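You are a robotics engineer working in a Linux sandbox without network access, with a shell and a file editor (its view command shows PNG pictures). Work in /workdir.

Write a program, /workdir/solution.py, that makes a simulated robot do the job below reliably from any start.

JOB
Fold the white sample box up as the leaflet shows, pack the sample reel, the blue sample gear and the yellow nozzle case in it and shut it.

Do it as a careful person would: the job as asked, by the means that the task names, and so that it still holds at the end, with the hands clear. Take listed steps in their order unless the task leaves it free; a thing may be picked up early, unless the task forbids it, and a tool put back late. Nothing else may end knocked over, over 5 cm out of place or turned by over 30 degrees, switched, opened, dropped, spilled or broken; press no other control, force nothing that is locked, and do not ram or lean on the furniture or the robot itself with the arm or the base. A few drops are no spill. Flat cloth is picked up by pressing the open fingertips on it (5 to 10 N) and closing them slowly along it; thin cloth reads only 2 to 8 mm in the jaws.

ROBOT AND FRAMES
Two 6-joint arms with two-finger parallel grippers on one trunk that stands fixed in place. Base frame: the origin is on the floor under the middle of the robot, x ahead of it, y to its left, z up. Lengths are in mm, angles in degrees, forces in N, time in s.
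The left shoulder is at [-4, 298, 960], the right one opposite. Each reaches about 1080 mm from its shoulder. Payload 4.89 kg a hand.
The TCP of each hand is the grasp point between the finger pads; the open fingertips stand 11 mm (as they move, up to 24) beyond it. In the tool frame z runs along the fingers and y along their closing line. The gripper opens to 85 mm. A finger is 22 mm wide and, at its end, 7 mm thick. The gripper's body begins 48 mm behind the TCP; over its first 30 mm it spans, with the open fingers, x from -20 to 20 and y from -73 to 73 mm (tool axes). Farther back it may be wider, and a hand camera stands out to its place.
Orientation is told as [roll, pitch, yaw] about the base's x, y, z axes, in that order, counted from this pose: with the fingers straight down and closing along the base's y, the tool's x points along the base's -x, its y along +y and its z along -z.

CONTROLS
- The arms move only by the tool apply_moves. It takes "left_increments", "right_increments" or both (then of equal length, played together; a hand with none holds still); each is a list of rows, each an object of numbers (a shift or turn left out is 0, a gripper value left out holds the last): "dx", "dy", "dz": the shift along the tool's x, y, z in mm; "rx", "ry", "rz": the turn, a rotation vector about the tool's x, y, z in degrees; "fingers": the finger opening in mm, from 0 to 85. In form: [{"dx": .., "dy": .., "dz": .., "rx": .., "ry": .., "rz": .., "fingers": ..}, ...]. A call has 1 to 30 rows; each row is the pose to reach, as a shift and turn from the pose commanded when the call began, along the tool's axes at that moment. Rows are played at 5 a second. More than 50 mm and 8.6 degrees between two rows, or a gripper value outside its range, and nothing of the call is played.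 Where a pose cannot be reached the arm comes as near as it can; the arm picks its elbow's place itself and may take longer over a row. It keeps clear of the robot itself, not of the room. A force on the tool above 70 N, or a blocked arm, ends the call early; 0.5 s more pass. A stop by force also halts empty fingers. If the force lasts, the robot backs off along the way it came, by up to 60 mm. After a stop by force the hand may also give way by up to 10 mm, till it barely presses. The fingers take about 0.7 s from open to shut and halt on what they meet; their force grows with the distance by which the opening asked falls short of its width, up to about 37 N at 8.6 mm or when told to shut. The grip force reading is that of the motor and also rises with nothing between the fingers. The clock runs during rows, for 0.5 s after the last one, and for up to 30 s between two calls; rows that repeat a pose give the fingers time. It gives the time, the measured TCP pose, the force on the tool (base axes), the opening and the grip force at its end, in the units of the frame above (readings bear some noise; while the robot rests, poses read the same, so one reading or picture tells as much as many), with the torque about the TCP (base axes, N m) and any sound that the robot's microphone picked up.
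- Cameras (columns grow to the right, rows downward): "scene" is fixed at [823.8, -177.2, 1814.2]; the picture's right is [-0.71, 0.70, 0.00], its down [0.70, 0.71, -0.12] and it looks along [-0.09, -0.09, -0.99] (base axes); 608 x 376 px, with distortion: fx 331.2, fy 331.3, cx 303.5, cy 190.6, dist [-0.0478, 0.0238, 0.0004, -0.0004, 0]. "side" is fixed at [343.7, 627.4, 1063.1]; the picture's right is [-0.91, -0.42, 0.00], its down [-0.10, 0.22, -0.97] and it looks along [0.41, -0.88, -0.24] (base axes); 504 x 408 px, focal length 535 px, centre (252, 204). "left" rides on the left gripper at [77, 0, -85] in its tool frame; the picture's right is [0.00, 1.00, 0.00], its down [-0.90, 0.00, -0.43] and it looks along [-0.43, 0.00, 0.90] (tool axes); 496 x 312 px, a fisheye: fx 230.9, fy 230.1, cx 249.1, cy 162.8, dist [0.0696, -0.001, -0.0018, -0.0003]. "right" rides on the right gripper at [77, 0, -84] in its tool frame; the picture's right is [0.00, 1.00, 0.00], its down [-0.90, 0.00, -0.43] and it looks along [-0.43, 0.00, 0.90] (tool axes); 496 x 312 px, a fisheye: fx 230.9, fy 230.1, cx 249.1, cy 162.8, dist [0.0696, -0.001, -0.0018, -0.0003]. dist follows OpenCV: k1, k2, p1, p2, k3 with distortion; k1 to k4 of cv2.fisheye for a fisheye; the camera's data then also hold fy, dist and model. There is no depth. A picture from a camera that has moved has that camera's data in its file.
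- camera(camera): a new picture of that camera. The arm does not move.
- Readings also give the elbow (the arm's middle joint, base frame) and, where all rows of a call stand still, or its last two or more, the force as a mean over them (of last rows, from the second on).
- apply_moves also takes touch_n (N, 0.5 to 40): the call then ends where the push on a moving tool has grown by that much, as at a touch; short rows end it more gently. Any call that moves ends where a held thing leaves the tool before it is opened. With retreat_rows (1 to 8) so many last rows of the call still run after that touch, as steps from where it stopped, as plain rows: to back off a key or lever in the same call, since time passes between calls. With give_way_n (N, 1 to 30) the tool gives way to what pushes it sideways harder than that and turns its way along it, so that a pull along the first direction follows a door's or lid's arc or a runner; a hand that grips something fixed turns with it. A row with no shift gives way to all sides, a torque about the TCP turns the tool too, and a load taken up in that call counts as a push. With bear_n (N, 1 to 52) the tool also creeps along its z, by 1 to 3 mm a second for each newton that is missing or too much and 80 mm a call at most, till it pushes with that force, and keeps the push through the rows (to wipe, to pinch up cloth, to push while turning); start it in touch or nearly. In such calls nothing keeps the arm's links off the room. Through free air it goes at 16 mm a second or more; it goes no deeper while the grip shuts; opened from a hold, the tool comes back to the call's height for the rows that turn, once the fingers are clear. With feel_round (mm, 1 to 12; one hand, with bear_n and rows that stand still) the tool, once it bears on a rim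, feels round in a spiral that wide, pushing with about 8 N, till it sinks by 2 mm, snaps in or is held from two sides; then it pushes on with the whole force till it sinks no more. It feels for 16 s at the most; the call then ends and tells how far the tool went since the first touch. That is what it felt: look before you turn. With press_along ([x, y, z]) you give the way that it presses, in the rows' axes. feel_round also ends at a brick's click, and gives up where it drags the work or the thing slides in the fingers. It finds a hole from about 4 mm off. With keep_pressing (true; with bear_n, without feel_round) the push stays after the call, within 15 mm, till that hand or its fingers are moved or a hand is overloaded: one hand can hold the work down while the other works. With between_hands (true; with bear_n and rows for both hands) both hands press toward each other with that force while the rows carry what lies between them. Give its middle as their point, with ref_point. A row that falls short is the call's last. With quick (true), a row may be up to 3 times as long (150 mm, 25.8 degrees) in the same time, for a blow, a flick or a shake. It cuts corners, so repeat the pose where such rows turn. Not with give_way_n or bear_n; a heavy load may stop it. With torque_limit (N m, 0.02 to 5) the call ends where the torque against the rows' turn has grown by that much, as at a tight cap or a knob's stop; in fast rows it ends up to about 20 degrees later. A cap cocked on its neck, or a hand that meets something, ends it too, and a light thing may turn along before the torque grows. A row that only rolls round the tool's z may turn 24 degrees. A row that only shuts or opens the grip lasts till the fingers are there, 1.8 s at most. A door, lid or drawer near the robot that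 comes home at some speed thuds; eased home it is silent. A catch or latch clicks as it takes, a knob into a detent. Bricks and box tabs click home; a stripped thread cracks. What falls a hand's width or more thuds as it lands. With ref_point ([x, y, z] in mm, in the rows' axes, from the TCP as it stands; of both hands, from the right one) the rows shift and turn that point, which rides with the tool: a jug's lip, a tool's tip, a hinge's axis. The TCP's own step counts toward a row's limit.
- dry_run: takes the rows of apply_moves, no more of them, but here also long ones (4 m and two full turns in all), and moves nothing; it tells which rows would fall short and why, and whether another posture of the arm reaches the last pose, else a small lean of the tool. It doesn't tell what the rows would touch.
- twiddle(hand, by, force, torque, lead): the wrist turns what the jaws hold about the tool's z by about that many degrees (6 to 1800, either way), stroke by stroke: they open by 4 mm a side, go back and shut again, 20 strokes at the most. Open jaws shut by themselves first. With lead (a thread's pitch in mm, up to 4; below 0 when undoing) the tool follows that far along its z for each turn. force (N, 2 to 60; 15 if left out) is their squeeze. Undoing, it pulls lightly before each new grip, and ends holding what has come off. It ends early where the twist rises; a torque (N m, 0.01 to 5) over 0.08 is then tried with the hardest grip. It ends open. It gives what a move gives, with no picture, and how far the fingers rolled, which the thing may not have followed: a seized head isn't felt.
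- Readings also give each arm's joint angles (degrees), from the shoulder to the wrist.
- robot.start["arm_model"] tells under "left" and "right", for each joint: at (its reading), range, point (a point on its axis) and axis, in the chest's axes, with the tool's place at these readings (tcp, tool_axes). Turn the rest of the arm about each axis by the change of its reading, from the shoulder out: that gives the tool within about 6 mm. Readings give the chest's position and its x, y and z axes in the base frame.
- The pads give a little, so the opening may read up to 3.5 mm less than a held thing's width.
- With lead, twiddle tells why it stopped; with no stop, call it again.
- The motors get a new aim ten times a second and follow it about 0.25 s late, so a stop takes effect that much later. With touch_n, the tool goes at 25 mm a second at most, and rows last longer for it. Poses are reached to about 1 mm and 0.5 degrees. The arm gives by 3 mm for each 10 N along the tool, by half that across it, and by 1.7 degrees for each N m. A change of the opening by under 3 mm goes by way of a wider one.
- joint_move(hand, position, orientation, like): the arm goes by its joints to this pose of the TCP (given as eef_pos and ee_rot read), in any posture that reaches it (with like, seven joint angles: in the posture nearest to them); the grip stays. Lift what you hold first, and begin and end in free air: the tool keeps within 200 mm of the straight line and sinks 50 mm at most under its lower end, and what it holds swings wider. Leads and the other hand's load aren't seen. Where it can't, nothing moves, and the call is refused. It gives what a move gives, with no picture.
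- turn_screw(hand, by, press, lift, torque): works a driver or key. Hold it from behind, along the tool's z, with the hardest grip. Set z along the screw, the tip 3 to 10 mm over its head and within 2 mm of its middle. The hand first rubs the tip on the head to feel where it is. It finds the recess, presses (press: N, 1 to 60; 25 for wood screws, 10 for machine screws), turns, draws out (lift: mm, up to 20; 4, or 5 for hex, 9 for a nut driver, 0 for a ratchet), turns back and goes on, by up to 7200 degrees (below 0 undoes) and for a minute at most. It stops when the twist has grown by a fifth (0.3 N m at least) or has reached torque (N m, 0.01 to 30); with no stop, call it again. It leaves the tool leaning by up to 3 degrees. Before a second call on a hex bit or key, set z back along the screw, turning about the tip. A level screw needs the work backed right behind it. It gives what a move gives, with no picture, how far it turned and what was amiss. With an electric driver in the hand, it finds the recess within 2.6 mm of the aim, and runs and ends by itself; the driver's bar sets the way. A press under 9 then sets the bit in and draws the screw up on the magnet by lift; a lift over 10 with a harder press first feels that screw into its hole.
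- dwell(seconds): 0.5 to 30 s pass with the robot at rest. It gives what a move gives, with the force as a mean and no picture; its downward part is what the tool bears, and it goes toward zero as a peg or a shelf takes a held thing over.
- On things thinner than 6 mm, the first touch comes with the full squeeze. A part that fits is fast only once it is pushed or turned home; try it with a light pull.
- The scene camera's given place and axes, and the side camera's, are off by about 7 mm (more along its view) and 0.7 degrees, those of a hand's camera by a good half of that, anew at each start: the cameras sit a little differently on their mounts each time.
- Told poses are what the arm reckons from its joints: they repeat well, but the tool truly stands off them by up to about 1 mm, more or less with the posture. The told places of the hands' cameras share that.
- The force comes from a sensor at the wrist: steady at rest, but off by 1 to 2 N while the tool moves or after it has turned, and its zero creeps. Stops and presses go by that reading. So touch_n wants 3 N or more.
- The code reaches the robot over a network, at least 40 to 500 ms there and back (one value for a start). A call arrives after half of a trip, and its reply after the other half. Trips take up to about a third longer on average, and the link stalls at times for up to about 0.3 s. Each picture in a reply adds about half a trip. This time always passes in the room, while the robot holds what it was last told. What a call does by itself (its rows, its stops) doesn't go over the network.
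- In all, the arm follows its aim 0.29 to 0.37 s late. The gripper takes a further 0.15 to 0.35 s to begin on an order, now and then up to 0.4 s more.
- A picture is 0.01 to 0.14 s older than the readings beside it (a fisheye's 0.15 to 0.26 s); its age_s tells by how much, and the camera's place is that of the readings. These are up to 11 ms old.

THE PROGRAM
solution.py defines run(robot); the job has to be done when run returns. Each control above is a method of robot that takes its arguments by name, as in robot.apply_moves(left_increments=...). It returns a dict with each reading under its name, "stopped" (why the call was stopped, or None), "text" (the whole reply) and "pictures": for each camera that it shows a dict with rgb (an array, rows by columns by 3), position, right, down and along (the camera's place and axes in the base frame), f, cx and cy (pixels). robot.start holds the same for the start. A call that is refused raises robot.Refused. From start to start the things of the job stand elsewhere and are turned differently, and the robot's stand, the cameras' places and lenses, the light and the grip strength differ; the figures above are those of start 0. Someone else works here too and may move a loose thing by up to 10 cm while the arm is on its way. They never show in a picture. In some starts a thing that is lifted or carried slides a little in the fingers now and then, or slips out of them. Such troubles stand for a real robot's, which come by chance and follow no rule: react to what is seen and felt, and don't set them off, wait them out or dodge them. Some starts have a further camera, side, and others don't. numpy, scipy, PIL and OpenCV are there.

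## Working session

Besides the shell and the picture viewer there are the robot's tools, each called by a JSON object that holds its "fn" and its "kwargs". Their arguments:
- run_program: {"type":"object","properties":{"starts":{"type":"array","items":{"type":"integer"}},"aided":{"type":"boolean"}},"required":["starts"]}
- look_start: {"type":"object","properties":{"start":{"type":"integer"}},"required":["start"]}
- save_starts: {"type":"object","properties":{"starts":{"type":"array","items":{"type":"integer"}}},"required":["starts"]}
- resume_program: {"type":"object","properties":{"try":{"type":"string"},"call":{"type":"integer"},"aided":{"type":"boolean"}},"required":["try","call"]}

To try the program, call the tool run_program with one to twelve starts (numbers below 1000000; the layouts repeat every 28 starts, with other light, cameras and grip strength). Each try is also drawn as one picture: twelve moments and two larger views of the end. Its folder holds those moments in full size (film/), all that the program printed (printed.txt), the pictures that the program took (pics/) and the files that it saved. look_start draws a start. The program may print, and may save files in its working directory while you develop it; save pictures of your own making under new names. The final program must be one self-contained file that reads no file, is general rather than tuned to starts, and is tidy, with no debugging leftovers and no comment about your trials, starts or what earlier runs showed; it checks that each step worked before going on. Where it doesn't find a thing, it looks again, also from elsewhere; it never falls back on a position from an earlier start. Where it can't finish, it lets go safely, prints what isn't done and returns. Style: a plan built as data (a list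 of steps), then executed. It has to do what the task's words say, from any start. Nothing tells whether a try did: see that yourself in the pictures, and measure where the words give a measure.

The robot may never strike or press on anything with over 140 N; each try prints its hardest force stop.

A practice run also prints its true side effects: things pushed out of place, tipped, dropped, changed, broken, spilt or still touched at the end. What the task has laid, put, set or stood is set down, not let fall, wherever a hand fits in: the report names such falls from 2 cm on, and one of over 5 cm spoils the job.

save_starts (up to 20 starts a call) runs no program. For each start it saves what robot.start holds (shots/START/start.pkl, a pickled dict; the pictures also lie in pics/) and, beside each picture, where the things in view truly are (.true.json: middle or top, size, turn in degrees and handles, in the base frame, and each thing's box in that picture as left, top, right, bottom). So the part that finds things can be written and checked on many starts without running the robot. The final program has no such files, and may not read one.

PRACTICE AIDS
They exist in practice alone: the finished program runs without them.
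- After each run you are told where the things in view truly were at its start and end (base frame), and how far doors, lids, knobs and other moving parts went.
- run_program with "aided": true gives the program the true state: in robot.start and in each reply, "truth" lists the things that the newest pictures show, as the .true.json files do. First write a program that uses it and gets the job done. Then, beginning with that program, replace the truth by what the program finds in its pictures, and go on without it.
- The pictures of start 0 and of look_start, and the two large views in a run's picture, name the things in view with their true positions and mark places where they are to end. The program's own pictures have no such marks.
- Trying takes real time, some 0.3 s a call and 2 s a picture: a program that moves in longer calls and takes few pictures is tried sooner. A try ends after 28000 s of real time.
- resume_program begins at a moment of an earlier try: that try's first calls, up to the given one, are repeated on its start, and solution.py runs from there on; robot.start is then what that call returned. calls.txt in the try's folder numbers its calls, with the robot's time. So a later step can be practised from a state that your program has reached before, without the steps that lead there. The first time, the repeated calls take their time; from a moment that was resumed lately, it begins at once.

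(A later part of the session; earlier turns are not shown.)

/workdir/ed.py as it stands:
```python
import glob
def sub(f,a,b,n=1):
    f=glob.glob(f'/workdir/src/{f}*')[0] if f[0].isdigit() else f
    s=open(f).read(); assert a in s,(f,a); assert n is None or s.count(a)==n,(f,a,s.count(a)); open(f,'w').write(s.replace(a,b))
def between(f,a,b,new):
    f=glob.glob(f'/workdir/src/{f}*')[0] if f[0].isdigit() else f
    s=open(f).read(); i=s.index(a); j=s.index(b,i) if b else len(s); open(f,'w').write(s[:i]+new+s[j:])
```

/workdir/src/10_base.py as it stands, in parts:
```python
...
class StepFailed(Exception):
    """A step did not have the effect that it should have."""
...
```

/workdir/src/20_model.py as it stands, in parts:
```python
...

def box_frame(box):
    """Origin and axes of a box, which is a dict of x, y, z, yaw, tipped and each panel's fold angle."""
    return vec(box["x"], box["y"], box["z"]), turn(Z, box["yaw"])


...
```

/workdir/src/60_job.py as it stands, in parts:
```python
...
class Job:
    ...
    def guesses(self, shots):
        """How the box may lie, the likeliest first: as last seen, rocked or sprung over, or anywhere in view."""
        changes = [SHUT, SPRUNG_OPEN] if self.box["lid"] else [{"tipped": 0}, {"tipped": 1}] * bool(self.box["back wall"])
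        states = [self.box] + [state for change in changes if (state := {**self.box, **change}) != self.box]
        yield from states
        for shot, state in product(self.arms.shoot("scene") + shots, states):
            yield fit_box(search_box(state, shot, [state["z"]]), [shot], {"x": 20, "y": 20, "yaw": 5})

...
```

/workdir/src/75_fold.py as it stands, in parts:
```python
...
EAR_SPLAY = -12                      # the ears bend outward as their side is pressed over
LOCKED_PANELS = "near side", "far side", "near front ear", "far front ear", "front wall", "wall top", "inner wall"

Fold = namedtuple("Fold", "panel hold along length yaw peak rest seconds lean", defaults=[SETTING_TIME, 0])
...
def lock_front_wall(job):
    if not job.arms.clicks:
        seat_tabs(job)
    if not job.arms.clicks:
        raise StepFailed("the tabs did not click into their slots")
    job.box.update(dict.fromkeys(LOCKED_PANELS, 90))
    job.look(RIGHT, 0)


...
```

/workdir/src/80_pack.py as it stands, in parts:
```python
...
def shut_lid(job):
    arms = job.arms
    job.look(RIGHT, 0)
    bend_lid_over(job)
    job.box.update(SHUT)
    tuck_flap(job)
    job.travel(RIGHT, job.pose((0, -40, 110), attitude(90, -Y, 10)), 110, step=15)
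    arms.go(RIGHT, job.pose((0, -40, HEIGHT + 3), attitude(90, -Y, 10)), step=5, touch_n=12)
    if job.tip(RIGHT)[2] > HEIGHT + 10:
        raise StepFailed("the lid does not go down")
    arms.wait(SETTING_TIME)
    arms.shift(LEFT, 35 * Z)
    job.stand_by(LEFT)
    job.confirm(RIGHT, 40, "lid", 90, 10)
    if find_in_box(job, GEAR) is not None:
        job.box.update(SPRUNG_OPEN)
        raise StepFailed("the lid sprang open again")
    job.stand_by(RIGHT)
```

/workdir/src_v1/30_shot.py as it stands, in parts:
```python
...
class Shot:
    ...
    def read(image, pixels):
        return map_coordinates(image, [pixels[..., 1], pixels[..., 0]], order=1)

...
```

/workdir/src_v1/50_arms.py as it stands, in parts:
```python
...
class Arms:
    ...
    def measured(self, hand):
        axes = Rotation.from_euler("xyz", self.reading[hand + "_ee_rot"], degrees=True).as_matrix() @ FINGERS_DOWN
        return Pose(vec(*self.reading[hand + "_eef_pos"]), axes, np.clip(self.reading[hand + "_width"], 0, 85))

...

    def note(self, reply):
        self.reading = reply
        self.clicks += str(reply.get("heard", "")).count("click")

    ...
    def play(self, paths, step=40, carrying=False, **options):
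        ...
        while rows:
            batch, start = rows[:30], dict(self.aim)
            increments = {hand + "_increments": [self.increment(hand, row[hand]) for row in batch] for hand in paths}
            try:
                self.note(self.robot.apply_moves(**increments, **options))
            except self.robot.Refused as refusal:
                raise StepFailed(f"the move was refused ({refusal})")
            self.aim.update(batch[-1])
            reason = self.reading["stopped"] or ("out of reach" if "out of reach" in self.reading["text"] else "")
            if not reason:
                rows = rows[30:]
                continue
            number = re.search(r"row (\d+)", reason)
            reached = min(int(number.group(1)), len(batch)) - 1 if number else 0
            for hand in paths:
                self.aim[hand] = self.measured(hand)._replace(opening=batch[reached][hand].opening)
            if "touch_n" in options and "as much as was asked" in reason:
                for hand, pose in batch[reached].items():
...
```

{"fn": "run_program", "kwargs": {"starts": [94,95,97,99,101,110], "aided": true}}

```text
start 94: the program ran to its end; ended at 912 s after 467 calls; force stops 0; side effects: none; picture: runs/051_start94/film.png
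truly, at the start (base frame, mm): white sample box middle [529.0, -54.0, 741.0], turned -26.0 degrees; sample reel middle [465.0, -275.0, 749.0], turned 99.0 degrees; white sample box inside top [529.0, -53.0, 742.0], turned -26.0 degrees; blue sample gear middle [697.0, -252.0, 748.0], turned 129.0 degrees; yellow nozzle case middle [592.0, -370.0, 748.0], turned -80.0 degrees; white sample box back wall middle [571.0, 32.0, 741.0], turned to -0.0 degrees (shut 90.0, open 0.0); white sample box left back ear middle [475.0, 79.0, 741.0], turned to 0.0 degrees (shut 90.0, open 0.0); white sample box lid middle [612.0, 115.0, 741.0], turned to 0.0 degrees (shut 90.0, open 0.0); white sample box right back ear middle [667.0, -16.0, 741.0], turned to 0.0 degrees (shut 90.0, open 0.0); white sample box left lid wing middle [526.0, 161.0, 741.0], turned to 0.0 degrees (shut 90.0, open 0.0); white sample box left side middle [432.0, -7.0, 741.0], turned to -0.0 degrees (shut 90.0, open 0.0); white sample box right lid wing middle [702.0, 75.0, 741.0], turned to 0.0 degrees (shut 90.0, open 0.0); white sample box right side middle [625.0, -102.0, 741.0], turned to -0.0 degrees (shut 90.0, open 0.0); white sample box lid flap middle [651.0, 194.0, 741.0], turned to 0.0 degrees (shut 90.0, open 0.0); white sample box front wall middle [486.0, -141.0, 741.0], turned to -0.0 degrees (shut 90.0, open 0.0); white sample box left front ear middle [390.0, -93.0, 741.0], turned to -0.0 degrees (shut 90.0, open 0.0)
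truly, at the end (base frame, mm): white sample box middle [512.0, 75.0, 741.0], turned 1.0 degrees; sample reel middle [500.0, 48.0, 751.0], turned 71.0 degrees; white sample box inside top [512.0, 76.0, 742.0], turned 1.0 degrees; blue sample gear middle [499.0, 103.0, 750.0], turned -110.0 degrees; yellow nozzle case middle [553.0, 78.0, 750.0], turned 1.0 degrees; white sample box wall top middle [513.0, 7.0, 794.0], turned to 85.7 degrees (shut 90.0, open 0.0); white sample box front wall middle [513.0, 5.0, 768.0], turned to 89.5 degrees (shut 90.0, open 0.0); white sample box inner wall middle [513.0, 10.0, 768.0], turned to 93.5 degrees (shut 90.0, open 0.0); white sample box lid flap middle [513.0, 14.0, 771.0], turned to 87.3 degrees (shut 90.0, open 0.0); white sample box left front ear middle [461.0, 7.0, 767.0], turned to 89.6 degrees (shut 90.0, open 0.0); white sample box right front ear middle [565.0, 8.0, 767.0], turned to 89.6 degrees (shut 90.0, open 0.0); white sample box lid middle [512.0, 80.0, 794.0], turned to 92.5 degrees (shut 90.0, open 0.0); white sample box left lid wing middle [436.0, 76.0, 773.0], turned to 94.3 degrees (shut 90.0, open 0.0); white sample box left side middle [431.0, 74.0, 768.0], turned to 89.8 degrees (shut 90.0, open 0.0); white sample box right lid wing middle [587.0, 78.0, 773.0], turned to 95.4 degrees (shut 90.0, open 0.0); white sample box right side middle [593.0, 76.0, 768.0], turned to 89.6 degrees (shut 90.0, open 0.0)
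truly, parts that move: white sample box back wall turns from 90 (shut) to 0 (open) degrees: -0 at the start, -2.7 to 90.5 on the way, 87.8 at the end; white sample box left back ear turns from 90 (shut) to 0 (open) degrees: 0 at the start, -31 to 166.7 on the way, 89.5 at the end; white sample box lid turns from 90 (shut) to 0 (open) degrees: 0 at the start, -1.1 to 92.5 on the way, 92.5 at the end; white sample box right back ear turns from 90 (shut) to 0 (open) degrees: 0 at the start, -27.7 to 167.3 on the way, 89.5 at the end; white sample box left lid wing turns from 90 (shut) to 0 (open) degrees: 0 at the start, 0 to 159.9 on the way, 94.3 at the end; white sample box left side turns from 90 (shut) to 0 (open) degrees: -0 at the start, -0 to 150.8 on the way, 89.8 at the end; white sample box right lid wing turns from 90 (shut) to 0 (open) degrees: 0 at the start, 0 to 159.8 on the way, 95.4 at the end; white sample box right side turns from 90 (shut) to 0 (open) degrees: -0 at the start, -0 to 150.1 on the way, 89.6 at the end
Could not pack the gear: the gear is not squarely in the fingers

start 95: the program ran to its end; ended at 890 s after 443 calls; force stops 0; side effects: none; picture: runs/051_start95/film.png
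truly, at the start (base frame, mm): white sample box middle [690.0, -83.0, 741.0], turned 25.0 degrees; sample reel middle [769.0, -286.0, 749.0], turned -27.0 degrees; white sample box inside top [689.0, -82.0, 742.0], turned 25.0 degrees; blue sample gear middle [593.0, -385.0, 748.0], turned 121.0 degrees; yellow nozzle case middle [669.0, -334.0, 748.0], turned 70.0 degrees; white sample box left lid wing middle [520.0, 49.0, 741.0], turned to 0.0 degrees (shut 90.0, open 0.0); white sample box left back ear middle [552.0, -42.0, 741.0], turned to 0.0 degrees (shut 90.0, open 0.0); white sample box lid middle [610.0, 88.0, 741.0], turned to 0.0 degrees (shut 90.0, open 0.0); white sample box back wall middle [649.0, 4.0, 741.0], turned to -0.0 degrees (shut 90.0, open 0.0); white sample box left side middle [593.0, -129.0, 741.0], turned to -0.0 degrees (shut 90.0, open 0.0); white sample box lid flap middle [572.0, 167.0, 741.0], turned to 0.0 degrees (shut 90.0, open 0.0); white sample box right lid wing middle [697.0, 132.0, 741.0], turned to 0.0 degrees (shut 90.0, open 0.0); white sample box right back ear middle [746.0, 49.0, 741.0], turned to 0.0 degrees (shut 90.0, open 0.0); white sample box right side middle [787.0, -37.0, 741.0], turned to -0.0 degrees (shut 90.0, open 0.0); white sample box left front ear middle [634.0, -216.0, 741.0], turned to -0.0 degrees (shut 90.0, open 0.0); white sample box front wall middle [731.0, -170.0, 741.0], turned to -0.0 degrees (shut 90.0, open 0.0)
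truly, at the end (base frame, mm): white sample box middle [616.0, 71.0, 741.0], turned -4.0 degrees; sample reel middle [604.0, 47.0, 751.0], turned -91.0 degrees; white sample box inside top [616.0, 73.0, 742.0], turned -4.0 degrees; blue sample gear middle [607.0, 101.0, 750.0], turned -103.0 degrees; yellow nozzle case middle [656.0, 73.0, 750.0], turned 177.0 degrees; white sample box wall top middle [612.0, 4.0, 794.0], turned to 88.2 degrees (shut 90.0, open 0.0); white sample box front wall middle [612.0, 2.0, 768.0], turned to 89.5 degrees (shut 90.0, open 0.0); white sample box inner wall middle [612.0, 7.0, 768.0], turned to 91.0 degrees (shut 90.0, open 0.0); white sample box lid flap middle [612.0, 9.0, 771.0], turned to 89.3 degrees (shut 90.0, open 0.0); white sample box right front ear middle [664.0, 1.0, 768.0], turned to 89.6 degrees (shut 90.0, open 0.0); white sample box left front ear middle [560.0, 7.0, 767.0], turned to 89.6 degrees (shut 90.0, open 0.0); white sample box lid middle [617.0, 75.0, 794.0], turned to 90.8 degrees (shut 90.0, open 0.0); white sample box right lid wing middle [692.0, 67.0, 773.0], turned to 94.5 degrees (shut 90.0, open 0.0); white sample box left lid wing middle [540.0, 77.0, 773.0], turned to 93.4 degrees (shut 90.0, open 0.0); white sample box right side middle [697.0, 66.0, 768.0], turned to 89.2 degrees (shut 90.0, open 0.0); white sample box left side middle [535.0, 77.0, 768.0], turned to 89.7 degrees (shut 90.0, open 0.0)
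truly, parts that move: white sample box left lid wing turns from 90 (shut) to 0 (open) degrees: 0 at the start, 0 to 156.7 on the way, 93.4 at the end; white sample box left back ear turns from 90 (shut) to 0 (open) degrees: 0 at the start, -26.2 to 167.3 on the way, 89.6 at the end; white sample box lid turns from 90 (shut) to 0 (open) degrees: 0 at the start, -1.1 to 90.8 on the way, 90.8 at the end; white sample box back wall turns from 90 (shut) to 0 (open) degrees: -0 at the start, -2.7 to 90.5 on the way, 89.5 at the end; white sample box left side turns from 90 (shut) to 0 (open) degrees: -0 at the start, -0 to 148.4 on the way, 89.7 at the end; white sample box lid flap turns from 90 (shut) to 0 (open) degrees: 0 at the start, -0.1 to 106.2 on the way, 89.3 at the end; white sample box right lid wing turns from 90 (shut) to 0 (open) degrees: 0 at the start, 0 to 158.4 on the way, 94.5 at the end; white sample box right back ear turns from 90 (shut) to 0 (open) degrees: 0 at the start, -27.7 to 166.6 on the way, 89.6 at the end
Could not lock the front wall: out of reach

start 97: the program ran to its end; ended at 933 s after 446 calls; force stops 0; side effects: none; picture: runs/051_start97/film.png
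truly, at the start (base frame, mm): white sample box middle [716.0, 22.0, 741.0], turned -25.0 degrees; sample reel middle [779.0, -300.0, 749.0], turned -14.0 degrees; white sample box inside top [716.0, 23.0, 742.0], turned -25.0 degrees; blue sample gear middle [805.0, -450.0, 748.0], turned -107.0 degrees; yellow nozzle case middle [594.0, -267.0, 748.0], turned -76.0 degrees; white sample box left side middle [618.0, 67.0, 741.0], turned to -0.0 degrees (shut 90.0, open 0.0); white sample box left front ear middle [578.0, -20.0, 741.0], turned to -0.0 degrees (shut 90.0, open 0.0); white sample box front wall middle [675.0, -65.0, 741.0], turned to -0.0 degrees (shut 90.0, open 0.0); white sample box wall top middle [663.0, -91.0, 741.0], turned to -0.0 degrees (shut 90.0, open 0.0); white sample box left back ear middle [659.0, 154.0, 741.0], turned to 0.0 degrees (shut 90.0, open 0.0); white sample box back wall middle [756.0, 109.0, 741.0], turned to -0.0 degrees (shut 90.0, open 0.0); white sample box inner wall middle [651.0, -117.0, 741.0], turned to -0.0 degrees (shut 90.0, open 0.0); white sample box right side middle [813.0, -23.0, 741.0], turned to -0.0 degrees (shut 90.0, open 0.0); white sample box right front ear middle [772.0, -111.0, 741.0], turned to -0.0 degrees (shut 90.0, open 0.0); white sample box right back ear middle [853.0, 64.0, 741.0], turned to 0.0 degrees (shut 90.0, open 0.0); white sample box left lid wing middle [708.0, 238.0, 741.0], turned to 0.0 degrees (shut 90.0, open 0.0)
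truly, at the end (base frame, mm): white sample box middle [620.0, 73.0, 741.0], turned -1.0 degrees; sample reel middle [607.0, 45.0, 751.0], turned -73.0 degrees; white sample box inside top [620.0, 74.0, 742.0], turned -1.0 degrees; blue sample gear middle [608.0, 103.0, 750.0], turned 22.0 degrees; yellow nozzle case middle [661.0, 76.0, 750.0], turned 0.0 degrees; white sample box wall top middle [619.0, 5.0, 794.0], turned to 92.9 degrees (shut 90.0, open 0.0); white sample box front wall middle [619.0, 3.0, 768.0], turned to 89.5 degrees (shut 90.0, open 0.0); white sample box inner wall middle [619.0, 8.0, 768.0], turned to 86.3 degrees (shut 90.0, open 0.0); white sample box lid flap middle [619.0, 12.0, 771.0], turned to 87.4 degrees (shut 90.0, open 0.0); white sample box left front ear middle [568.0, 6.0, 767.0], turned to 89.6 degrees (shut 90.0, open 0.0); white sample box right front ear middle [671.0, 5.0, 767.0], turned to 89.6 degrees (shut 90.0, open 0.0); white sample box lid middle [620.0, 79.0, 794.0], turned to 92.4 degrees (shut 90.0, open 0.0); white sample box left lid wing middle [545.0, 76.0, 773.0], turned to 95.3 degrees (shut 90.0, open 0.0); white sample box left side middle [539.0, 74.0, 768.0], turned to 89.7 degrees (shut 90.0, open 0.0); white sample box right lid wing middle [696.0, 74.0, 773.0], turned to 95.3 degrees (shut 90.0, open 0.0); white sample box right side middle [701.0, 72.0, 768.0], turned to 89.7 degrees (shut 90.0, open 0.0)
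truly, parts that move: white sample box left side turns from 90 (shut) to 0 (open) degrees: -0 at the start, -0 to 150 on the way, 89.7 at the end; white sample box left front ear turns from 90 (shut) to 0 (open) degrees: -0 at the start, -27.7 to 165.5 on the way, 89.6 at the end; white sample box front wall turns from 90 (shut) to 0 (open) degrees: -0 at the start, -0 to 90.5 on the way, 89.5 at the end; white sample box wall top turns from 90 (shut) to 0 (open) degrees: -0 at the start, -0 to 96.4 on the way, 92.9 at the end; white sample box left back ear turns from 90 (shut) to 0 (open) degrees: 0 at the start, -27.7 to 167.6 on the way, 89.5 at the end; white sample box back wall turns from 90 (shut) to 0 (open) degrees: -0 at the start, -2 to 90.5 on the way, 87.8 at the end; white sample box inner wall turns from 90 (shut) to 0 (open) degrees: -0 at the start, -0 to 139.2 on the way, 86.3 at the end; white sample box right side turns from 90 (shut) to 0 (open) degrees: -0 at the start, -0 to 150 on the way, 89.7 at the end

start 99: the program ran to its end; ended at 961 s after 454 calls; force stops 0; side effects: none; picture: runs/051_start99/film.png
truly, at the start (base frame, mm): white sample box middle [727.0, -42.0, 741.0], turned -16.0 degrees; sample reel middle [772.0, -371.0, 749.0], turned -22.0 degrees; white sample box inside top [728.0, -40.0, 742.0], turned -16.0 degrees; blue sample gear middle [845.0, -455.0, 748.0], turned -10.0 degrees; yellow nozzle case middle [754.0, -490.0, 748.0], turned 60.0 degrees; white sample box left side middle [624.0, -13.0, 741.0], turned to -0.0 degrees (shut 90.0, open 0.0); white sample box left back ear middle [650.0, 79.0, 741.0], turned to 0.0 degrees (shut 90.0, open 0.0); white sample box left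 front ear middle [598.0, -106.0, 741.0], turned to -0.0 degrees (shut 90.0, open 0.0); white sample box back wall middle [753.0, 51.0, 741.0], turned to -0.0 degrees (shut 90.0, open 0.0); white sample box front wall middle [701.0, -134.0, 741.0], turned to -0.0 degrees (shut 90.0, open 0.0); white sample box left lid wing middle [685.0, 170.0, 741.0], turned to 0.0 degrees (shut 90.0, open 0.0); white sample box wall top middle [694.0, -162.0, 741.0], turned to -0.0 degrees (shut 90.0, open 0.0); white sample box inner wall middle [686.0, -190.0, 741.0], turned to -0.0 degrees (shut 90.0, open 0.0); white sample box lid middle [778.0, 140.0, 741.0], turned to 0.0 degrees (shut 90.0, open 0.0); white sample box right side middle [831.0, -71.0, 741.0], turned to -0.0 degrees (shut 90.0, open 0.0); white sample box right back ear middle [856.0, 21.0, 741.0], turned to 0.0 degrees (shut 90.0, open 0.0)
truly, at the end (base frame, mm): white sample box middle [665.0, 72.0, 741.0], turned -1.0 degrees; sample reel middle [653.0, 45.0, 751.0], turned -73.0 degrees; white sample box inside top [665.0, 73.0, 742.0], turned -1.0 degrees; blue sample gear middle [653.0, 101.0, 750.0], turned 119.0 degrees; yellow nozzle case middle [708.0, 74.0, 750.0], turned 180.0 degrees; white sample box wall top middle [664.0, 4.0, 794.0], turned to 87.2 degrees (shut 90.0, open 0.0); white sample box front wall middle [664.0, 2.0, 768.0], turned to 89.5 degrees (shut 90.0, open 0.0); white sample box inner wall middle [664.0, 7.0, 768.0], turned to 92.0 degrees (shut 90.0, open 0.0); white sample box lid flap middle [664.0, 10.0, 771.0], turned to 89.4 degrees (shut 90.0, open 0.0); white sample box left front ear middle [612.0, 5.0, 767.0], turned to 89.6 degrees (shut 90.0, open 0.0);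 white sample box right front ear middle [716.0, 4.0, 768.0], turned to 89.6 degrees (shut 90.0, open 0.0); white sample box lid middle [665.0, 76.0, 794.0], turned to 90.7 degrees (shut 90.0, open 0.0); white sample box left lid wing middle [589.0, 73.0, 773.0], turned to 94.3 degrees (shut 90.0, open 0.0); white sample box right lid wing middle [741.0, 71.0, 773.0], turned to 94.2 degrees (shut 90.0, open 0.0); white sample box left side middle [584.0, 73.0, 768.0], turned to 89.8 degrees (shut 90.0, open 0.0); white sample box right side middle [747.0, 71.0, 768.0], turned to 89.2 degrees (shut 90.0, open 0.0)
truly, parts that move: white sample box left side turns from 90 (shut) to 0 (open) degrees: -0 at the start, -0 to 148.8 on the way, 89.8 at the end; white sample box left back ear turns from 90 (shut) to 0 (open) degrees: 0 at the start, -27.4 to 166.6 on the way, 89.6 at the end; white sample box left front ear turns from 90 (shut) to 0 (open) degrees: -0 at the start, -27.4 to 164 on the way, 89.6 at the end; white sample box back wall turns from 90 (shut) to 0 (open) degrees: -0 at the start, -2.6 to 90.5 on the way, 89.5 at the end; white sample box front wall turns from 90 (shut) to 0 (open) degrees: -0 at the start, -0 to 90.5 on the way, 89.5 at the end; white sample box left lid wing turns from 90 (shut) to 0 (open) degrees: 0 at the start, 0 to 158.1 on the way, 94.3 at the end; white sample box wall top turns from 90 (shut) to 0 (open) degrees: -0 at the start, -0 to 90.9 on the way, 87.2 at the end; white sample box inner wall turns from 90 (shut) to 0 (open) degrees: -0 at the start, -0 to 137.1 on the way, 92 at the end

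start 101: the program ran to its end; ended at 959 s after 454 calls; force stops 0; side effects: none; picture: runs/051_start101/film.png
truly, at the start (base frame, mm): white sample box middle [840.0, -56.0, 741.0], turned 13.0 degrees; sample reel middle [748.0, -330.0, 749.0], turned -119.0 degrees; white sample box inside top [839.0, -55.0, 742.0], turned 13.0 degrees; blue sample gear middle [861.0, -301.0, 748.0], turned 156.0 degrees; yellow nozzle case middle [791.0, -517.0, 748.0], turned -153.0 degrees; white sample box left back ear middle [713.0, 12.0, 741.0], turned to 0.0 degrees (shut 90.0, open 0.0); white sample box left lid wing middle [700.0, 108.0, 741.0], turned to 0.0 degrees (shut 90.0, open 0.0); white sample box left side middle [735.0, -81.0, 741.0], turned to -0.0 degrees (shut 90.0, open 0.0); white sample box lid middle [796.0, 127.0, 741.0], turned to 0.0 degrees (shut 90.0, open 0.0); white sample box back wall middle [817.0, 37.0, 741.0], turned to -0.0 degrees (shut 90.0, open 0.0); white sample box lid flap middle [775.0, 213.0, 741.0], turned to 0.0 degrees (shut 90.0, open 0.0); white sample box left front ear middle [758.0, -175.0, 741.0], turned to -0.0 degrees (shut 90.0, open 0.0)
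truly, at the end (base frame, mm): white sample box middle [713.0, 71.0, 741.0], turned 0.0 degrees; sample reel middle [701.0, 43.0, 751.0], turned -170.0 degrees; white sample box inside top [713.0, 72.0, 742.0], turned 0.0 degrees; blue sample gear middle [701.0, 100.0, 750.0], turned -84.0 degrees; yellow nozzle case middle [756.0, 73.0, 750.0], turned 180.0 degrees; white sample box wall top middle [713.0, 3.0, 794.0], turned to 85.5 degrees (shut 90.0, open 0.0); white sample box front wall middle [713.0, 1.0, 768.0], turned to 89.5 degrees (shut 90.0, open 0.0); white sample box inner wall middle [713.0, 6.0, 768.0], turned to 93.7 degrees (shut 90.0, open 0.0); white sample box lid flap middle [713.0, 9.0, 770.0], turned to 89.1 degrees (shut 90.0, open 0.0); white sample box left front ear middle [661.0, 4.0, 767.0], turned to 89.6 degrees (shut 90.0, open 0.0); white sample box right front ear middle [765.0, 3.0, 768.0], turned to 89.6 degrees (shut 90.0, open 0.0); white sample box lid middle [713.0, 75.0, 793.0], turned to 91.1 degrees (shut 90.0, open 0.0); white sample box left lid wing middle [637.0, 72.0, 773.0], turned to 95.2 degrees (shut 90.0, open 0.0); white sample box right lid wing middle [789.0, 71.0, 773.0], turned to 95.4 degrees (shut 90.0, open 0.0); white sample box left side middle [632.0, 71.0, 768.0], turned to 89.8 degrees (shut 90.0, open 0.0); white sample box right side middle [794.0, 70.0, 768.0], turned to 89.2 degrees (shut 90.0, open 0.0)
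truly, parts that move: white sample box left back ear turns from 90 (shut) to 0 (open) degrees: 0 at the start, -27.7 to 170 on the way, 89.6 at the end; white sample box left lid wing turns from 90 (shut) to 0 (open) degrees: 0 at the start, 0 to 159.5 on the way, 95.2 at the end; white sample box left side turns from 90 (shut) to 0 (open) degrees: -0 at the start, -0 to 150 on the way, 89.8 at the end; white sample box lid turns from 90 (shut) to 0 (open) degrees: 0 at the start, -1 to 91.1 on the way, 91.1 at the end; white sample box back wall turns from 90 (shut) to 0 (open) degrees: -0 at the start, -2.6 to 90.5 on the way, 89.6 at the end; white sample box lid flap turns from 90 (shut) to 0 (open) degrees: 0 at the start, 0 to 108.2 on the way, 89.1 at the end; white sample box left front ear turns from 90 (shut) to 0 (open) degrees: -0 at the start, -27.7 to 163.5 on the way, 89.6 at the end; white sample box right lid wing turns from 90 (shut) to 0 (open) degrees: 0 at the start, 0 to 159.8 on the way, 95.4 at the end

start 110: the program ran to its end; ended at 964 s after 431 calls; force stops 0; side effects: none; picture: runs/051_start110/film.png
truly, at the start (base frame, mm): white sample box middle [727.0, 52.0, 741.0], turned 16.0 degrees; sample reel middle [822.0, -246.0, 749.0], turned 12.0 degrees; white sample box inside top [727.0, 53.0, 742.0], turned 16.0 degrees; blue sample gear middle [595.0, -230.0, 748.0], turned 168.0 degrees; yellow nozzle case middle [709.0, -267.0, 748.0], turned -134.0 degrees; white sample box left back ear middle [598.0, 115.0, 741.0], turned to 0.0 degrees (shut 90.0, open 0.0); white sample box left side middle [624.0, 23.0, 741.0], turned to -0.0 degrees (shut 90.0, open 0.0); white sample box left lid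 wing middle [581.0, 211.0, 741.0], turned to 0.0 degrees (shut 90.0, open 0.0); white sample box back wall middle [701.0, 145.0, 741.0], turned to -0.0 degrees (shut 90.0, open 0.0); white sample box left front ear middle [650.0, -70.0, 741.0], turned to -0.0 degrees (shut 90.0, open 0.0); white sample box lid middle [676.0, 234.0, 741.0], turned to 0.0 degrees (shut 90.0, open 0.0); white sample box front wall middle [753.0, -40.0, 741.0], turned to -0.0 degrees (shut 90.0, open 0.0); white sample box wall top middle [761.0, -68.0, 741.0], turned to -0.0 degrees (shut 90.0, open 0.0); white sample box lid flap middle [652.0, 319.0, 741.0], turned to 0.0 degrees (shut 90.0, open 0.0); white sample box right back ear middle [804.0, 173.0, 741.0], turned to 0.0 degrees (shut 90.0, open 0.0); white sample box right side middle [831.0, 82.0, 741.0], turned to -0.0 degrees (shut 90.0, open 0.0)
truly, at the end (base frame, mm): white sample box middle [566.0, 78.0, 741.0], turned 0.0 degrees; sample reel middle [554.0, 53.0, 751.0], turned -87.0 degrees; white sample box inside top [566.0, 80.0, 742.0], turned 0.0 degrees; blue sample gear middle [554.0, 110.0, 750.0], turned -62.0 degrees; yellow nozzle case middle [608.0, 82.0, 750.0], turned 180.0 degrees; white sample box wall top middle [566.0, 11.0, 794.0], turned to 86.2 degrees (shut 90.0, open 0.0); white sample box front wall middle [566.0, 9.0, 768.0], turned to 89.5 degrees (shut 90.0, open 0.0); white sample box inner wall middle [566.0, 14.0, 768.0], turned to 93.0 degrees (shut 90.0, open 0.0); white sample box lid flap middle [566.0, 17.0, 771.0], turned to 87.5 degrees (shut 90.0, open 0.0); white sample box left front ear middle [514.0, 11.0, 767.0], turned to 89.6 degrees (shut 90.0, open 0.0); white sample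 box right front ear middle [618.0, 11.0, 767.0], turned to 89.6 degrees (shut 90.0, open 0.0); white sample box lid middle [566.0, 84.0, 794.0], turned to 92.3 degrees (shut 90.0, open 0.0); white sample box left lid wing middle [490.0, 81.0, 774.0], turned to 94.4 degrees (shut 90.0, open 0.0); white sample box left side middle [485.0, 79.0, 768.0], turned to 89.8 degrees (shut 90.0, open 0.0); white sample box right lid wing middle [642.0, 80.0, 774.0], turned to 94.6 degrees (shut 90.0, open 0.0); white sample box right side middle [647.0, 78.0, 768.0], turned to 89.6 degrees (shut 90.0, open 0.0)
truly, parts that move: white sample box left back ear turns from 90 (shut) to 0 (open) degrees: 0 at the start, -27.7 to 166.2 on the way, 89.5 at the end; white sample box left side turns from 90 (shut) to 0 (open) degrees: -0 at the start, -0 to 148.9 on the way, 89.8 at the end; white sample box left lid wing turns from 90 (shut) to 0 (open) degrees: 0 at the start, 0 to 158.2 on the way, 94.4 at the end; white sample box back wall turns from 90 (shut) to 0 (open) degrees: -0 at the start, -0.6 to 90.5 on the way, 87.7 at the end; white sample box left front ear turns from 90 (shut) to 0 (open) degrees: -0 at the start, -27.7 to 165 on the way, 89.6 at the end; white sample box lid turns from 90 (shut) to 0 (open) degrees: 0 at the start, -1.1 to 92.3 on the way, 92.3 at the end; white sample box front wall turns from 90 (shut) to 0 (open) degrees: -0 at the start, -0.2 to 90.5 on the way, 89.5 at the end; white sample box wall top turns from 90 (shut) to 0 (open) degrees: -0 at the start, -0 to 88.5 on the way, 86.2 at the end
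```

```bash
cd /workdir && ./sm 051
```

```text
== 051_start101 | 
  5  LOOK 130 left 0.95 err x-3.7 y+0.6 z-0.2 yaw-0.9 RS=85(89)
  6  LOOK 137 left 0.95 err x-3.1 y+0.3 z-0.2 yaw-0.8 RB=82(85)
  11  LOOK 203 right 0.92 err x-0.2 y+0.4 z-0.2 yaw+0.2 FW=54(45)
  END 454 959.3 LS=90 LF=90 LB=90 BW=90 LID=91 LW=95 FL=89 RW=95 RS=89 RF=90 FW=90 WT=86 IW=94 RB=90
  minshare 0.90 median err [ 0.6 -0.1 -0.2]
== 051_start110 | 
  4  LOOK 86 left 0.94 err x+4.3 y+0.9 z+0.6 yaw+0.9 
  11  LOOK 194 right 0.83 err x-0.5 y+2.2 z+0.6 yaw+0.2 FW=54(45)
  END 431 963.5 LS=90 RS=90 LF=90 LB=90 RB=90 FW=90 WT=86 BW=88 LID=92 LW=94 FL=88 RW=95 IW=93 RF=90
  minshare 0.83 median err [ 0.3 -0.1  0.6]
== 051_start94 | Could not pack the gear: the gear is not squarely in the fingers
  22  LOOK 466 right 0.95 err x+1.5 y+3.5 z+0.2 yaw+0.4 
  END 467 912.3 LS=90 RS=90 LF=90 LB=90 RB=90 FW=90 BW=88 LID=92 LW=94 RW=95 FL=87 RF=90 WT=86 IW=94
  minshare 0.77 median err [0.85 0.6  0.2 ]
== 051_start95 | Could not lock the front wall: out of reach
  11  LOOK 193 right 0.88 err x-1.7 y+2.5 z+0.2 yaw-0.1 FW=54(45)
  12  [226] grip<seat_tabs:162 R[-38.4,-69.9,26.1]w8.8 | WT=91 IW=89 box[614,72,743,-4,2] right hand out of reach, approached as far as the arm can: row 1 (row 1: the arm can't take that pose from this pos
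  12  LOOK 241 left 0.75 failed err x-4.1 y+0.3 z+0.2 yaw-0.7 
  12  LOOK 243 left 0.14 failed err x+170.8 y+93.8 z+0.2 yaw-173.0 
  12  LOOK 243 left 0.75 failed err x-4.1 y+0.3 z+0.2 yaw-0.7 
  END 443 890.2 LS=90 RS=89 LF=90 LB=90 RB=90 FW=90 BW=90 LID=91 LW=93 RW=94 FL=89 RF=90 WT=88 IW=91
  minshare 0.14 median err [0.3 0.3 0.2]
== 051_start97 | 
  END 446 932.5 LS=90 RS=90 LF=90 RF=90 LB=90 RB=90 FW=90 WT=93 IW=86 BW=88 LW=95 LID=92 FL=87 RW=95
  minshare 0.84 median err [-0.4  0.   0.1]
== 051_start99 | 
  11  LOOK 190 right 0.89 err x-0.4 y+1.3 z+0.6 yaw-0.1 FW=53(45)
  END 454 960.8 LS=90 RS=89 LF=90 LB=90 RB=90 FW=90 WT=87 IW=92 BW=90 LID=91 LW=94 FL=89 RF=90 RW=94
  minshare 0.87 median err [ 0.6 -0.1  0.6]
```

```bash
cd /workdir && sed -n '/\[222\]/,/\[236\]/p' runs/051_start95/log.txt | grep -v '^\.' | cut -c1-420; grep -B8 -A3 -m1 "back_off" runs/051_start94/log.txt | cut -c1-170
```

```text
 [222] seat_tabs:156<lock_front_wall:172 L[30.3,-65.4,70.2]F[-1.6,1.8,0.1]w0.0 |
 [223] seat_tabs:157<lock_front_wall:172 L[30.3,-65.3,57.9]F[0.1,-0.1,2.4]w0.0 | IW=126 stopped in row 5 (left hand): TOUCH; the comm
 [224] press<seat_tabs:160 L[30.9,-65.1,50.0]F[-0.6,3.0,8.4]w0.0 | WT=72 IW=108 BW=-2 box[616,73,743,-6,2]
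 [225] grip<seat_tabs:161 R[-38.0,-69.1,26.0]F[0.2,-4.6,0.1]w7.5 |
 [226] grip<seat_tabs:162 R[-38.4,-69.9,26.1]F[-0.5,0.2,0.5]w8.8 | WT=91 IW=89 box[614,72,743,-4,2] right hand out of reach, approached as far as the arm can: row 1 (row 1: the arm can't take that pose from this posture; short by 0.0 mm and heard: click, click
 [227] back_off:43<recover:62 L[29.7,-66.7,59.6]F[-0.1,0.2,0.3]w0.0 | BW=-0 box[614,71,741,-4,0]
 [228] back_off:44<recover:62 L[36.7,-66.5,99.0]F[0.1,0.3,0.6]w0.0 |
 [229] grip<back_off:42 R[-38.1,-69.8,25.9]F[0.3,-0.1,0.3]w24.1 |
 [230] back_off:43<recover:62 R[-38.8,-67.5,46.3]F[-0.4,0.2,-0.1]w24.1 |
 [231] back_off:44<recover:62 R[-51.3,-67.2,84.4]F[-0.2,0.4,-0.4]w24.1 |
 LOOK 371 right 0.96 err x+1.1 y-0.3 z+0.2 yaw+0.6 
. SPOT 371 gear right None
. [372] travel<pick_up:79 R[148.7,-314.5,107.0]F[-0.3,1.6,-1.1]w79.9 |
. [373] wait<shoot |
. SPOT 374 gear right ('0.93', [2.9, -1.0, 0.2], None)
 [375] travel<take:64 R[179.1,-333.7,66.6]F[-0.1,2.0,-0.7]w74.4 | gear[664,-208,748,0,0]
 [376] take:65<pick_up:87 R[179.4,-333.9,1.6]F[0.3,0.1,0.1]w74.4 |
 [377] grip<take:68 R[179.4,-333.9,1.7]F[0.3,0.2,-0.1]w0.0 |
 [378] back_off:43<recover:62 R[179.2,-333.7,21.2]F[0.2,-0.1,-0.8]w0.0 |
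 [379] back_off:44<recover:62 R[179.3,-333.9,61.7]F[0.3,0.2,-0.5]w0.0 |
. [380] travel<hover L[-0.5,403.4,195.4]F[-2.0,-1.7,5.1]w0.0 |
. [381] rise<travel R[178.8,-333.8,100.0]F[0.5,0.0,-0.7]w0.0 |
```

```bash
cd /workdir && cat > /tmp/e.py <<'EOF'
from ed import *
sub('50','''            reason = self.reading["stopped"] or ("out of reach" if "out of reach" in self.reading["text"] else "")
''','''            reason = self.reading["stopped"] or (any(map(self.fell_short, paths)) and "the pose is out of reach")
''')
sub('50','''    def note(self''','''    def fell_short(self, hand):
        gap = np.linalg.norm(self.measured(hand).position - self.aim[hand].position)
        return "out of reach" in self.reading["text"] and gap > 3

    def note(self''')
sub('75','''LOCKED_PANELS = "near side", "far side", "near front ear", "far front ear", "front wall", "wall top", "inner wall"
''','')
sub('75','job.box.update(dict.fromkeys(LOCKED_PANELS, 90))','job.box.update(FRONT_LOCKED)')
between('20','SHUT = ','\n\ndef box_frame','''FRONT_LOCKED = dict.fromkeys(["near side", "far side", "near front ear", "far front ear",
                              "front wall", "wall top", "inner wall"], 90)
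FRONT_SPRUNG = {"front wall": 50, "wall top": 20, "inner wall": 70}
LID_SHUT = {"back wall": 90, "lid": 90, "flap": 90}
LID_SPRUNG = {"back wall": 50, "lid": 40, "flap": 70}


def other_states(box):
    """What the box may have snapped, sprung or rocked into."""
    changes = ([LID_SHUT, LID_SPRUNG] if box["lid"] else
               [{"tipped": 0}, {"tipped": 1}] if box["back wall"] else
               [FRONT_SPRUNG, FRONT_LOCKED] if box["front wall"] else [])
    return [{**box, **change} for change in changes if {**box, **change} != box]
''')
between('60','        changes = [SHUT','        yield from states','''        states = [self.box] + other_states(self.box)
''')
sub('60','as last seen, rocked or sprung over, or anywhere in view','as last seen, in another state, or anywhere in view')
sub('80','update(SHUT)','update(LID_SHUT)')
sub('80','SPRUNG_OPEN','LID_SPRUNG')
EOF
PYTHONPATH=. python3 /tmp/e.py; grep "STEP 12" runs/051_start97/log.txt | cut -c1-40; cat > x1.py <<'EOF'
exec(open('/workdir/dev.py').read())
_r=roll_inner_wall; _s=seat_tabs; N=[0]
def roll_inner_wall(job):
    N[0]+=1; _r(job)
    if N[0]==1: raise StepFailed('fake 1')
def seat_tabs(job):
    _s(job)
    if N[0]==2: job.arms.clicks=0
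    if N[0]==3: job.arms.clicks=2
EOF
cat > solution.py <<'EOF'
exec(open('/workdir/x1.py').read())
_run=run
def run(robot): _run(robot,attempts=3,resume="051:97",first=12,last=14)
EOF
```

```text
STEP 12 call 194 t=385.6 lock the front 
```

{"fn": "resume_program", "kwargs": {"try": "051_start97", "call": 194, "aided": true}}

```text
start 97: the program ran to its end; ended at 596 s after 117 calls; force stops 0; side effects: none; picture: runs/052_start97/film.png
truly, at the start (base frame, mm): white sample box middle [716.0, 22.0, 741.0], turned -25.0 degrees; sample reel middle [779.0, -300.0, 749.0], turned -14.0 degrees; white sample box inside top [716.0, 23.0, 742.0], turned -25.0 degrees; blue sample gear middle [805.0, -450.0, 748.0], turned -107.0 degrees; yellow nozzle case middle [594.0, -267.0, 748.0], turned -76.0 degrees; white sample box left side middle [618.0, 67.0, 741.0], turned to -0.0 degrees (shut 90.0, open 0.0); white sample box left front ear middle [578.0, -20.0, 741.0], turned to -0.0 degrees (shut 90.0, open 0.0); white sample box front wall middle [675.0, -65.0, 741.0], turned to -0.0 degrees (shut 90.0, open 0.0); white sample box wall top middle [663.0, -91.0, 741.0], turned to -0.0 degrees (shut 90.0, open 0.0); white sample box left back ear middle [659.0, 154.0, 741.0], turned to 0.0 degrees (shut 90.0, open 0.0); white sample box back wall middle [756.0, 109.0, 741.0], turned to -0.0 degrees (shut 90.0, open 0.0); white sample box inner wall middle [651.0, -117.0, 741.0], turned to -0.0 degrees (shut 90.0, open 0.0); white sample box right side middle [813.0, -23.0, 741.0], turned to -0.0 degrees (shut 90.0, open 0.0); white sample box right front ear middle [772.0, -111.0, 741.0], turned to -0.0 degrees (shut 90.0, open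 0.0); white sample box right back ear middle [853.0, 64.0, 741.0], turned to 0.0 degrees (shut 90.0, open 0.0); white sample box left lid wing middle [708.0, 238.0, 741.0], turned to 0.0 degrees (shut 90.0, open 0.0)
truly, at the end (base frame, mm): white sample box middle [615.0, 104.0, 741.0], turned 1.0 degrees; sample reel middle [779.0, -300.0, 749.0], turned -14.0 degrees; white sample box inside top [615.0, 105.0, 742.0], turned 1.0 degrees; blue sample gear middle [805.0, -450.0, 748.0], turned -107.0 degrees; yellow nozzle case middle [594.0, -267.0, 748.0], turned -76.0 degrees; white sample box right back ear middle [668.0, 174.0, 768.0], turned to 85.4 degrees (shut 90.0, open 0.0); white sample box left back ear middle [561.0, 173.0, 768.0], turned to 86.1 degrees (shut 90.0, open 0.0); white sample box back wall middle [614.0, 200.0, 741.0], turned to -0.0 degrees (shut 90.0, open 0.0); white sample box right side middle [697.0, 105.0, 768.0], turned to 88.7 degrees (shut 90.0, open 0.0); white sample box left side middle [534.0, 103.0, 768.0], turned to 89.3 degrees (shut 90.0, open 0.0); white sample box lid middle [613.0, 293.0, 741.0], turned to 0.0 degrees (shut 90.0, open 0.0); white sample box right lid wing middle [711.0, 298.0, 741.0], turned to 0.0 degrees (shut 90.0, open 0.0); white sample box inner wall middle [616.0, 9.0, 791.0], turned to 79.7 degrees (shut 90.0, open 0.0); white sample box right front ear middle [669.0, 35.0, 768.0], turned to 84.8 degrees (shut 90.0, open 0.0); white sample box left lid wing middle [515.0, 295.0, 741.0], turned to 0.0 degrees (shut 90.0, open 0.0); white sample box left front ear middle [564.0, 34.0, 768.0], turned to 85.7 degrees (shut 90.0, open 0.0)
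truly, parts that move: white sample box left side turns from 90 (shut) to 0 (open) degrees: -0 at the start, -0 to 150 on the way, 89.3 at the end; white sample box left front ear turns from 90 (shut) to 0 (open) degrees: -0 at the start, -27.7 to 165.5 on the way, 85.7 at the end; white sample box front wall turns from 90 (shut) to 0 (open) degrees: -0 at the start, -0 to 90.5 on the way, 34 at the end; white sample box wall top turns from 90 (shut) to 0 (open) degrees: -0 at the start, -0 to 53.1 on the way, 27.7 at the end; white sample box left back ear turns from 90 (shut) to 0 (open) degrees: 0 at the start, -27.7 to 167.6 on the way, 86.1 at the end; white sample box back wall turns from 90 (shut) to 0 (open) degrees: -0 at the start, -1.3 to 2.1 on the way, -0 at the end; white sample box inner wall turns from 90 (shut) to 0 (open) degrees: -0 at the start, -0 to 139.9 on the way, 79.7 at the end; white sample box right side turns from 90 (shut) to 0 (open) degrees: -0 at the start, -0 to 150 on the way, 88.7 at the end
Could not lock the front wall: fake 1
Could not lock the front wall: the inner wall is caught on the ears
Could not lock the front wall: the inner wall is caught on the ears
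FAILED 12
```

```bash
cd /workdir && cat runs/052_start97/log.txt | grep -v '^\.' | sed -E 's/(reel|gear|case)\[[^]]*\]//g; s/stopped in row.*(TOUCH|held).*/\1/; s/<[a-z_]*:[0-9]*//' | grep -vE '\| *(TOUCH|held)?$' | sed -n '12,$p' | cut -c1-130
```

```text
 [210] roll_inner_wall:138 R[-0.2,-58.8,28.1]F[-0.6,-4.8,1.6]w25.6 | IW=133
 [211] roll_inner_wall:138 R[-0.2,-63.1,27.2]F[1.8,-1.7,-0.4]w17.6 | WT=14 IW=140 held
 [212] roll_inner_wall:138 R[0.6,-62.5,23.9]F[2.1,-0.2,1.4]w18.0 | WT=18 IW=136
 [213] roll_inner_wall:138 R[0.2,-65.0,22.4]F[-0.4,-3.6,0.5]w13.6 | WT=31 IW=134
 [214] roll_inner_wall:138 R[0.1,-68.1,22.3]F[-0.7,-6.2,0.6]w6.8 | WT=52 IW=126
 [215] grip R[-0.5,-68.7,22.9]F[-0.5,1.0,0.2]w18.0 | WT=42
 [216] back_off:43 L[-2.2,8.4,14.1]F[-0.6,0.2,-1.1]w0.0 | WT=38 IW=121 box[613,70,741,0,0]
 [218] grip R[0.0,-68.5,22.6]F[0.0,0.3,0.9]w33.2 | FW=88 WT=35 IW=112
 [219] back_off:43 R[1.0,-66.4,41.8]F[0.2,-0.2,-0.6]w33.2 | FW=85 WT=30 IW=100 BW=2 box[613,66,746,0,3]
 [220] back_off:44 R[0.9,-66.4,82.0]F[0.4,-0.3,0.0]w32.8 | FW=52 WT=26 IW=80 BW=0 box[613,81,741,0,0]
 LOOK 227 left 0.81 err x+0.2 y-0.7 z+0.1 yaw+0.1 
 LOOK 230 left 0.72 failed err x-0.2 y-0.3 z+0.1 yaw-0.0 
 LOOK 230 left 0.83 err x-0.6 y-0.2 z+0.1 yaw-0.2 
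 LOOK 236 right 0.83 err x-0.7 y+1.1 z+0.1 yaw+0.0 
 LOOK 242 right 0.89 err x-0.7 y+1.0 z+0.1 yaw+0.1 
 [244] square_sides:90 R[-91.4,-39.9,38.0]F[-0.3,0.0,-0.4]w0.0 | LS=91 TOUCH
 [247] square_sides:90 R[93.1,-39.8,37.9]F[2.5,0.4,0.5]w0.0 | RS=92 TOUCH
 [248] square_sides:91 R[105.7,-39.7,74.7]F[0.4,0.3,-0.4]w0.0 | RS=90
 [252] roll_inner_wall:138 R[-0.3,-73.1,55.6]F[0.3,0.6,-1.0]w38.0 | IW=85
 [253] roll_inner_wall:138 R[0.4,-73.7,53.2]F[-1.9,-2.2,4.8]w38.4 | FW=50 WT=29 IW=89
 [254] roll_inner_wall:138 R[0.5,-72.7,52.4]F[-3.2,-8.9,13.9]w39.2 | WT=39 IW=80
 [255] roll_inner_wall:138 R[0.7,-73.1,50.9]F[-4.9,-10.8,21.9]w39.6 | FW=48 WT=53 IW=66
 [256] back_off:43 L[-1.2,10.3,14.7]F[0.0,0.0,-0.5]w0.0 | WT=49 IW=70 box[615,86,742,0,1]
 [258] grip R[1.9,-70.9,50.3]F[0.6,1.0,-1.2]w54.0 | FW=43 WT=28 IW=80 box[615,88,741,0,0]
 LOOK 267 left 0.81 err x-1.0 y-0.6 z+0.1 yaw-0.0 
 LOOK 270 left 0.90 err x-3.3 y-0.2 z+0.1 yaw-0.6 
 LOOK 276 right 0.85 err x-2.8 y-1.2 z+0.1 yaw+0.2 
 LOOK 282 right 0.86 err x-3.3 y-0.3 z+0.1 yaw-0.1 
 [287] square_sides:90 R[95.4,-40.0,38.0]F[0.6,0.1,-0.7]w0.0 | RS=92 TOUCH
 [293] roll_inner_wall:138 R[0.5,-73.3,50.5]F[0.2,0.1,-1.0]w38.0 | RS=90 RF=87 FW=41 WT=30 IW=92
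 [294] roll_inner_wall:138 R[0.7,-72.0,49.8]F[-2.6,-5.3,9.5]w38.8 | WT=35 IW=87
 [295] roll_inner_wall:138 R[0.8,-72.5,48.6]F[-4.7,-9.3,17.7]w39.6 | FW=39 WT=47 IW=76
 [296] roll_inner_wall:138 R[0.8,-75.6,45.9]F[-5.2,-12.9,19.0]w40.8 | WT=52 IW=71
 [297] back_off:43 L[-1.0,9.5,14.9]F[-0.2,0.7,-0.6]w0.0 | LF=86 RF=85 FW=19 WT=34 IW=95 box[615,104,742,1,1]
 [299] grip R[0.9,-71.0,37.0]F[0.4,0.2,-1.9]w53.2 | FW=26 WT=28 IW=85
 [300] back_off:43 R[0.8,-71.1,56.9]F[0.3,0.5,-2.2]w52.8 | LS=89 FW=34 IW=80
 LOOK 308 left 0.86 err x-0.8 y-1.2 z+0.1 yaw-0.1 
 LOOK 311 left 0.93 err x-0.2 y+0.0 z+0.1 yaw+0.1 
FAILED lock the front wall
```

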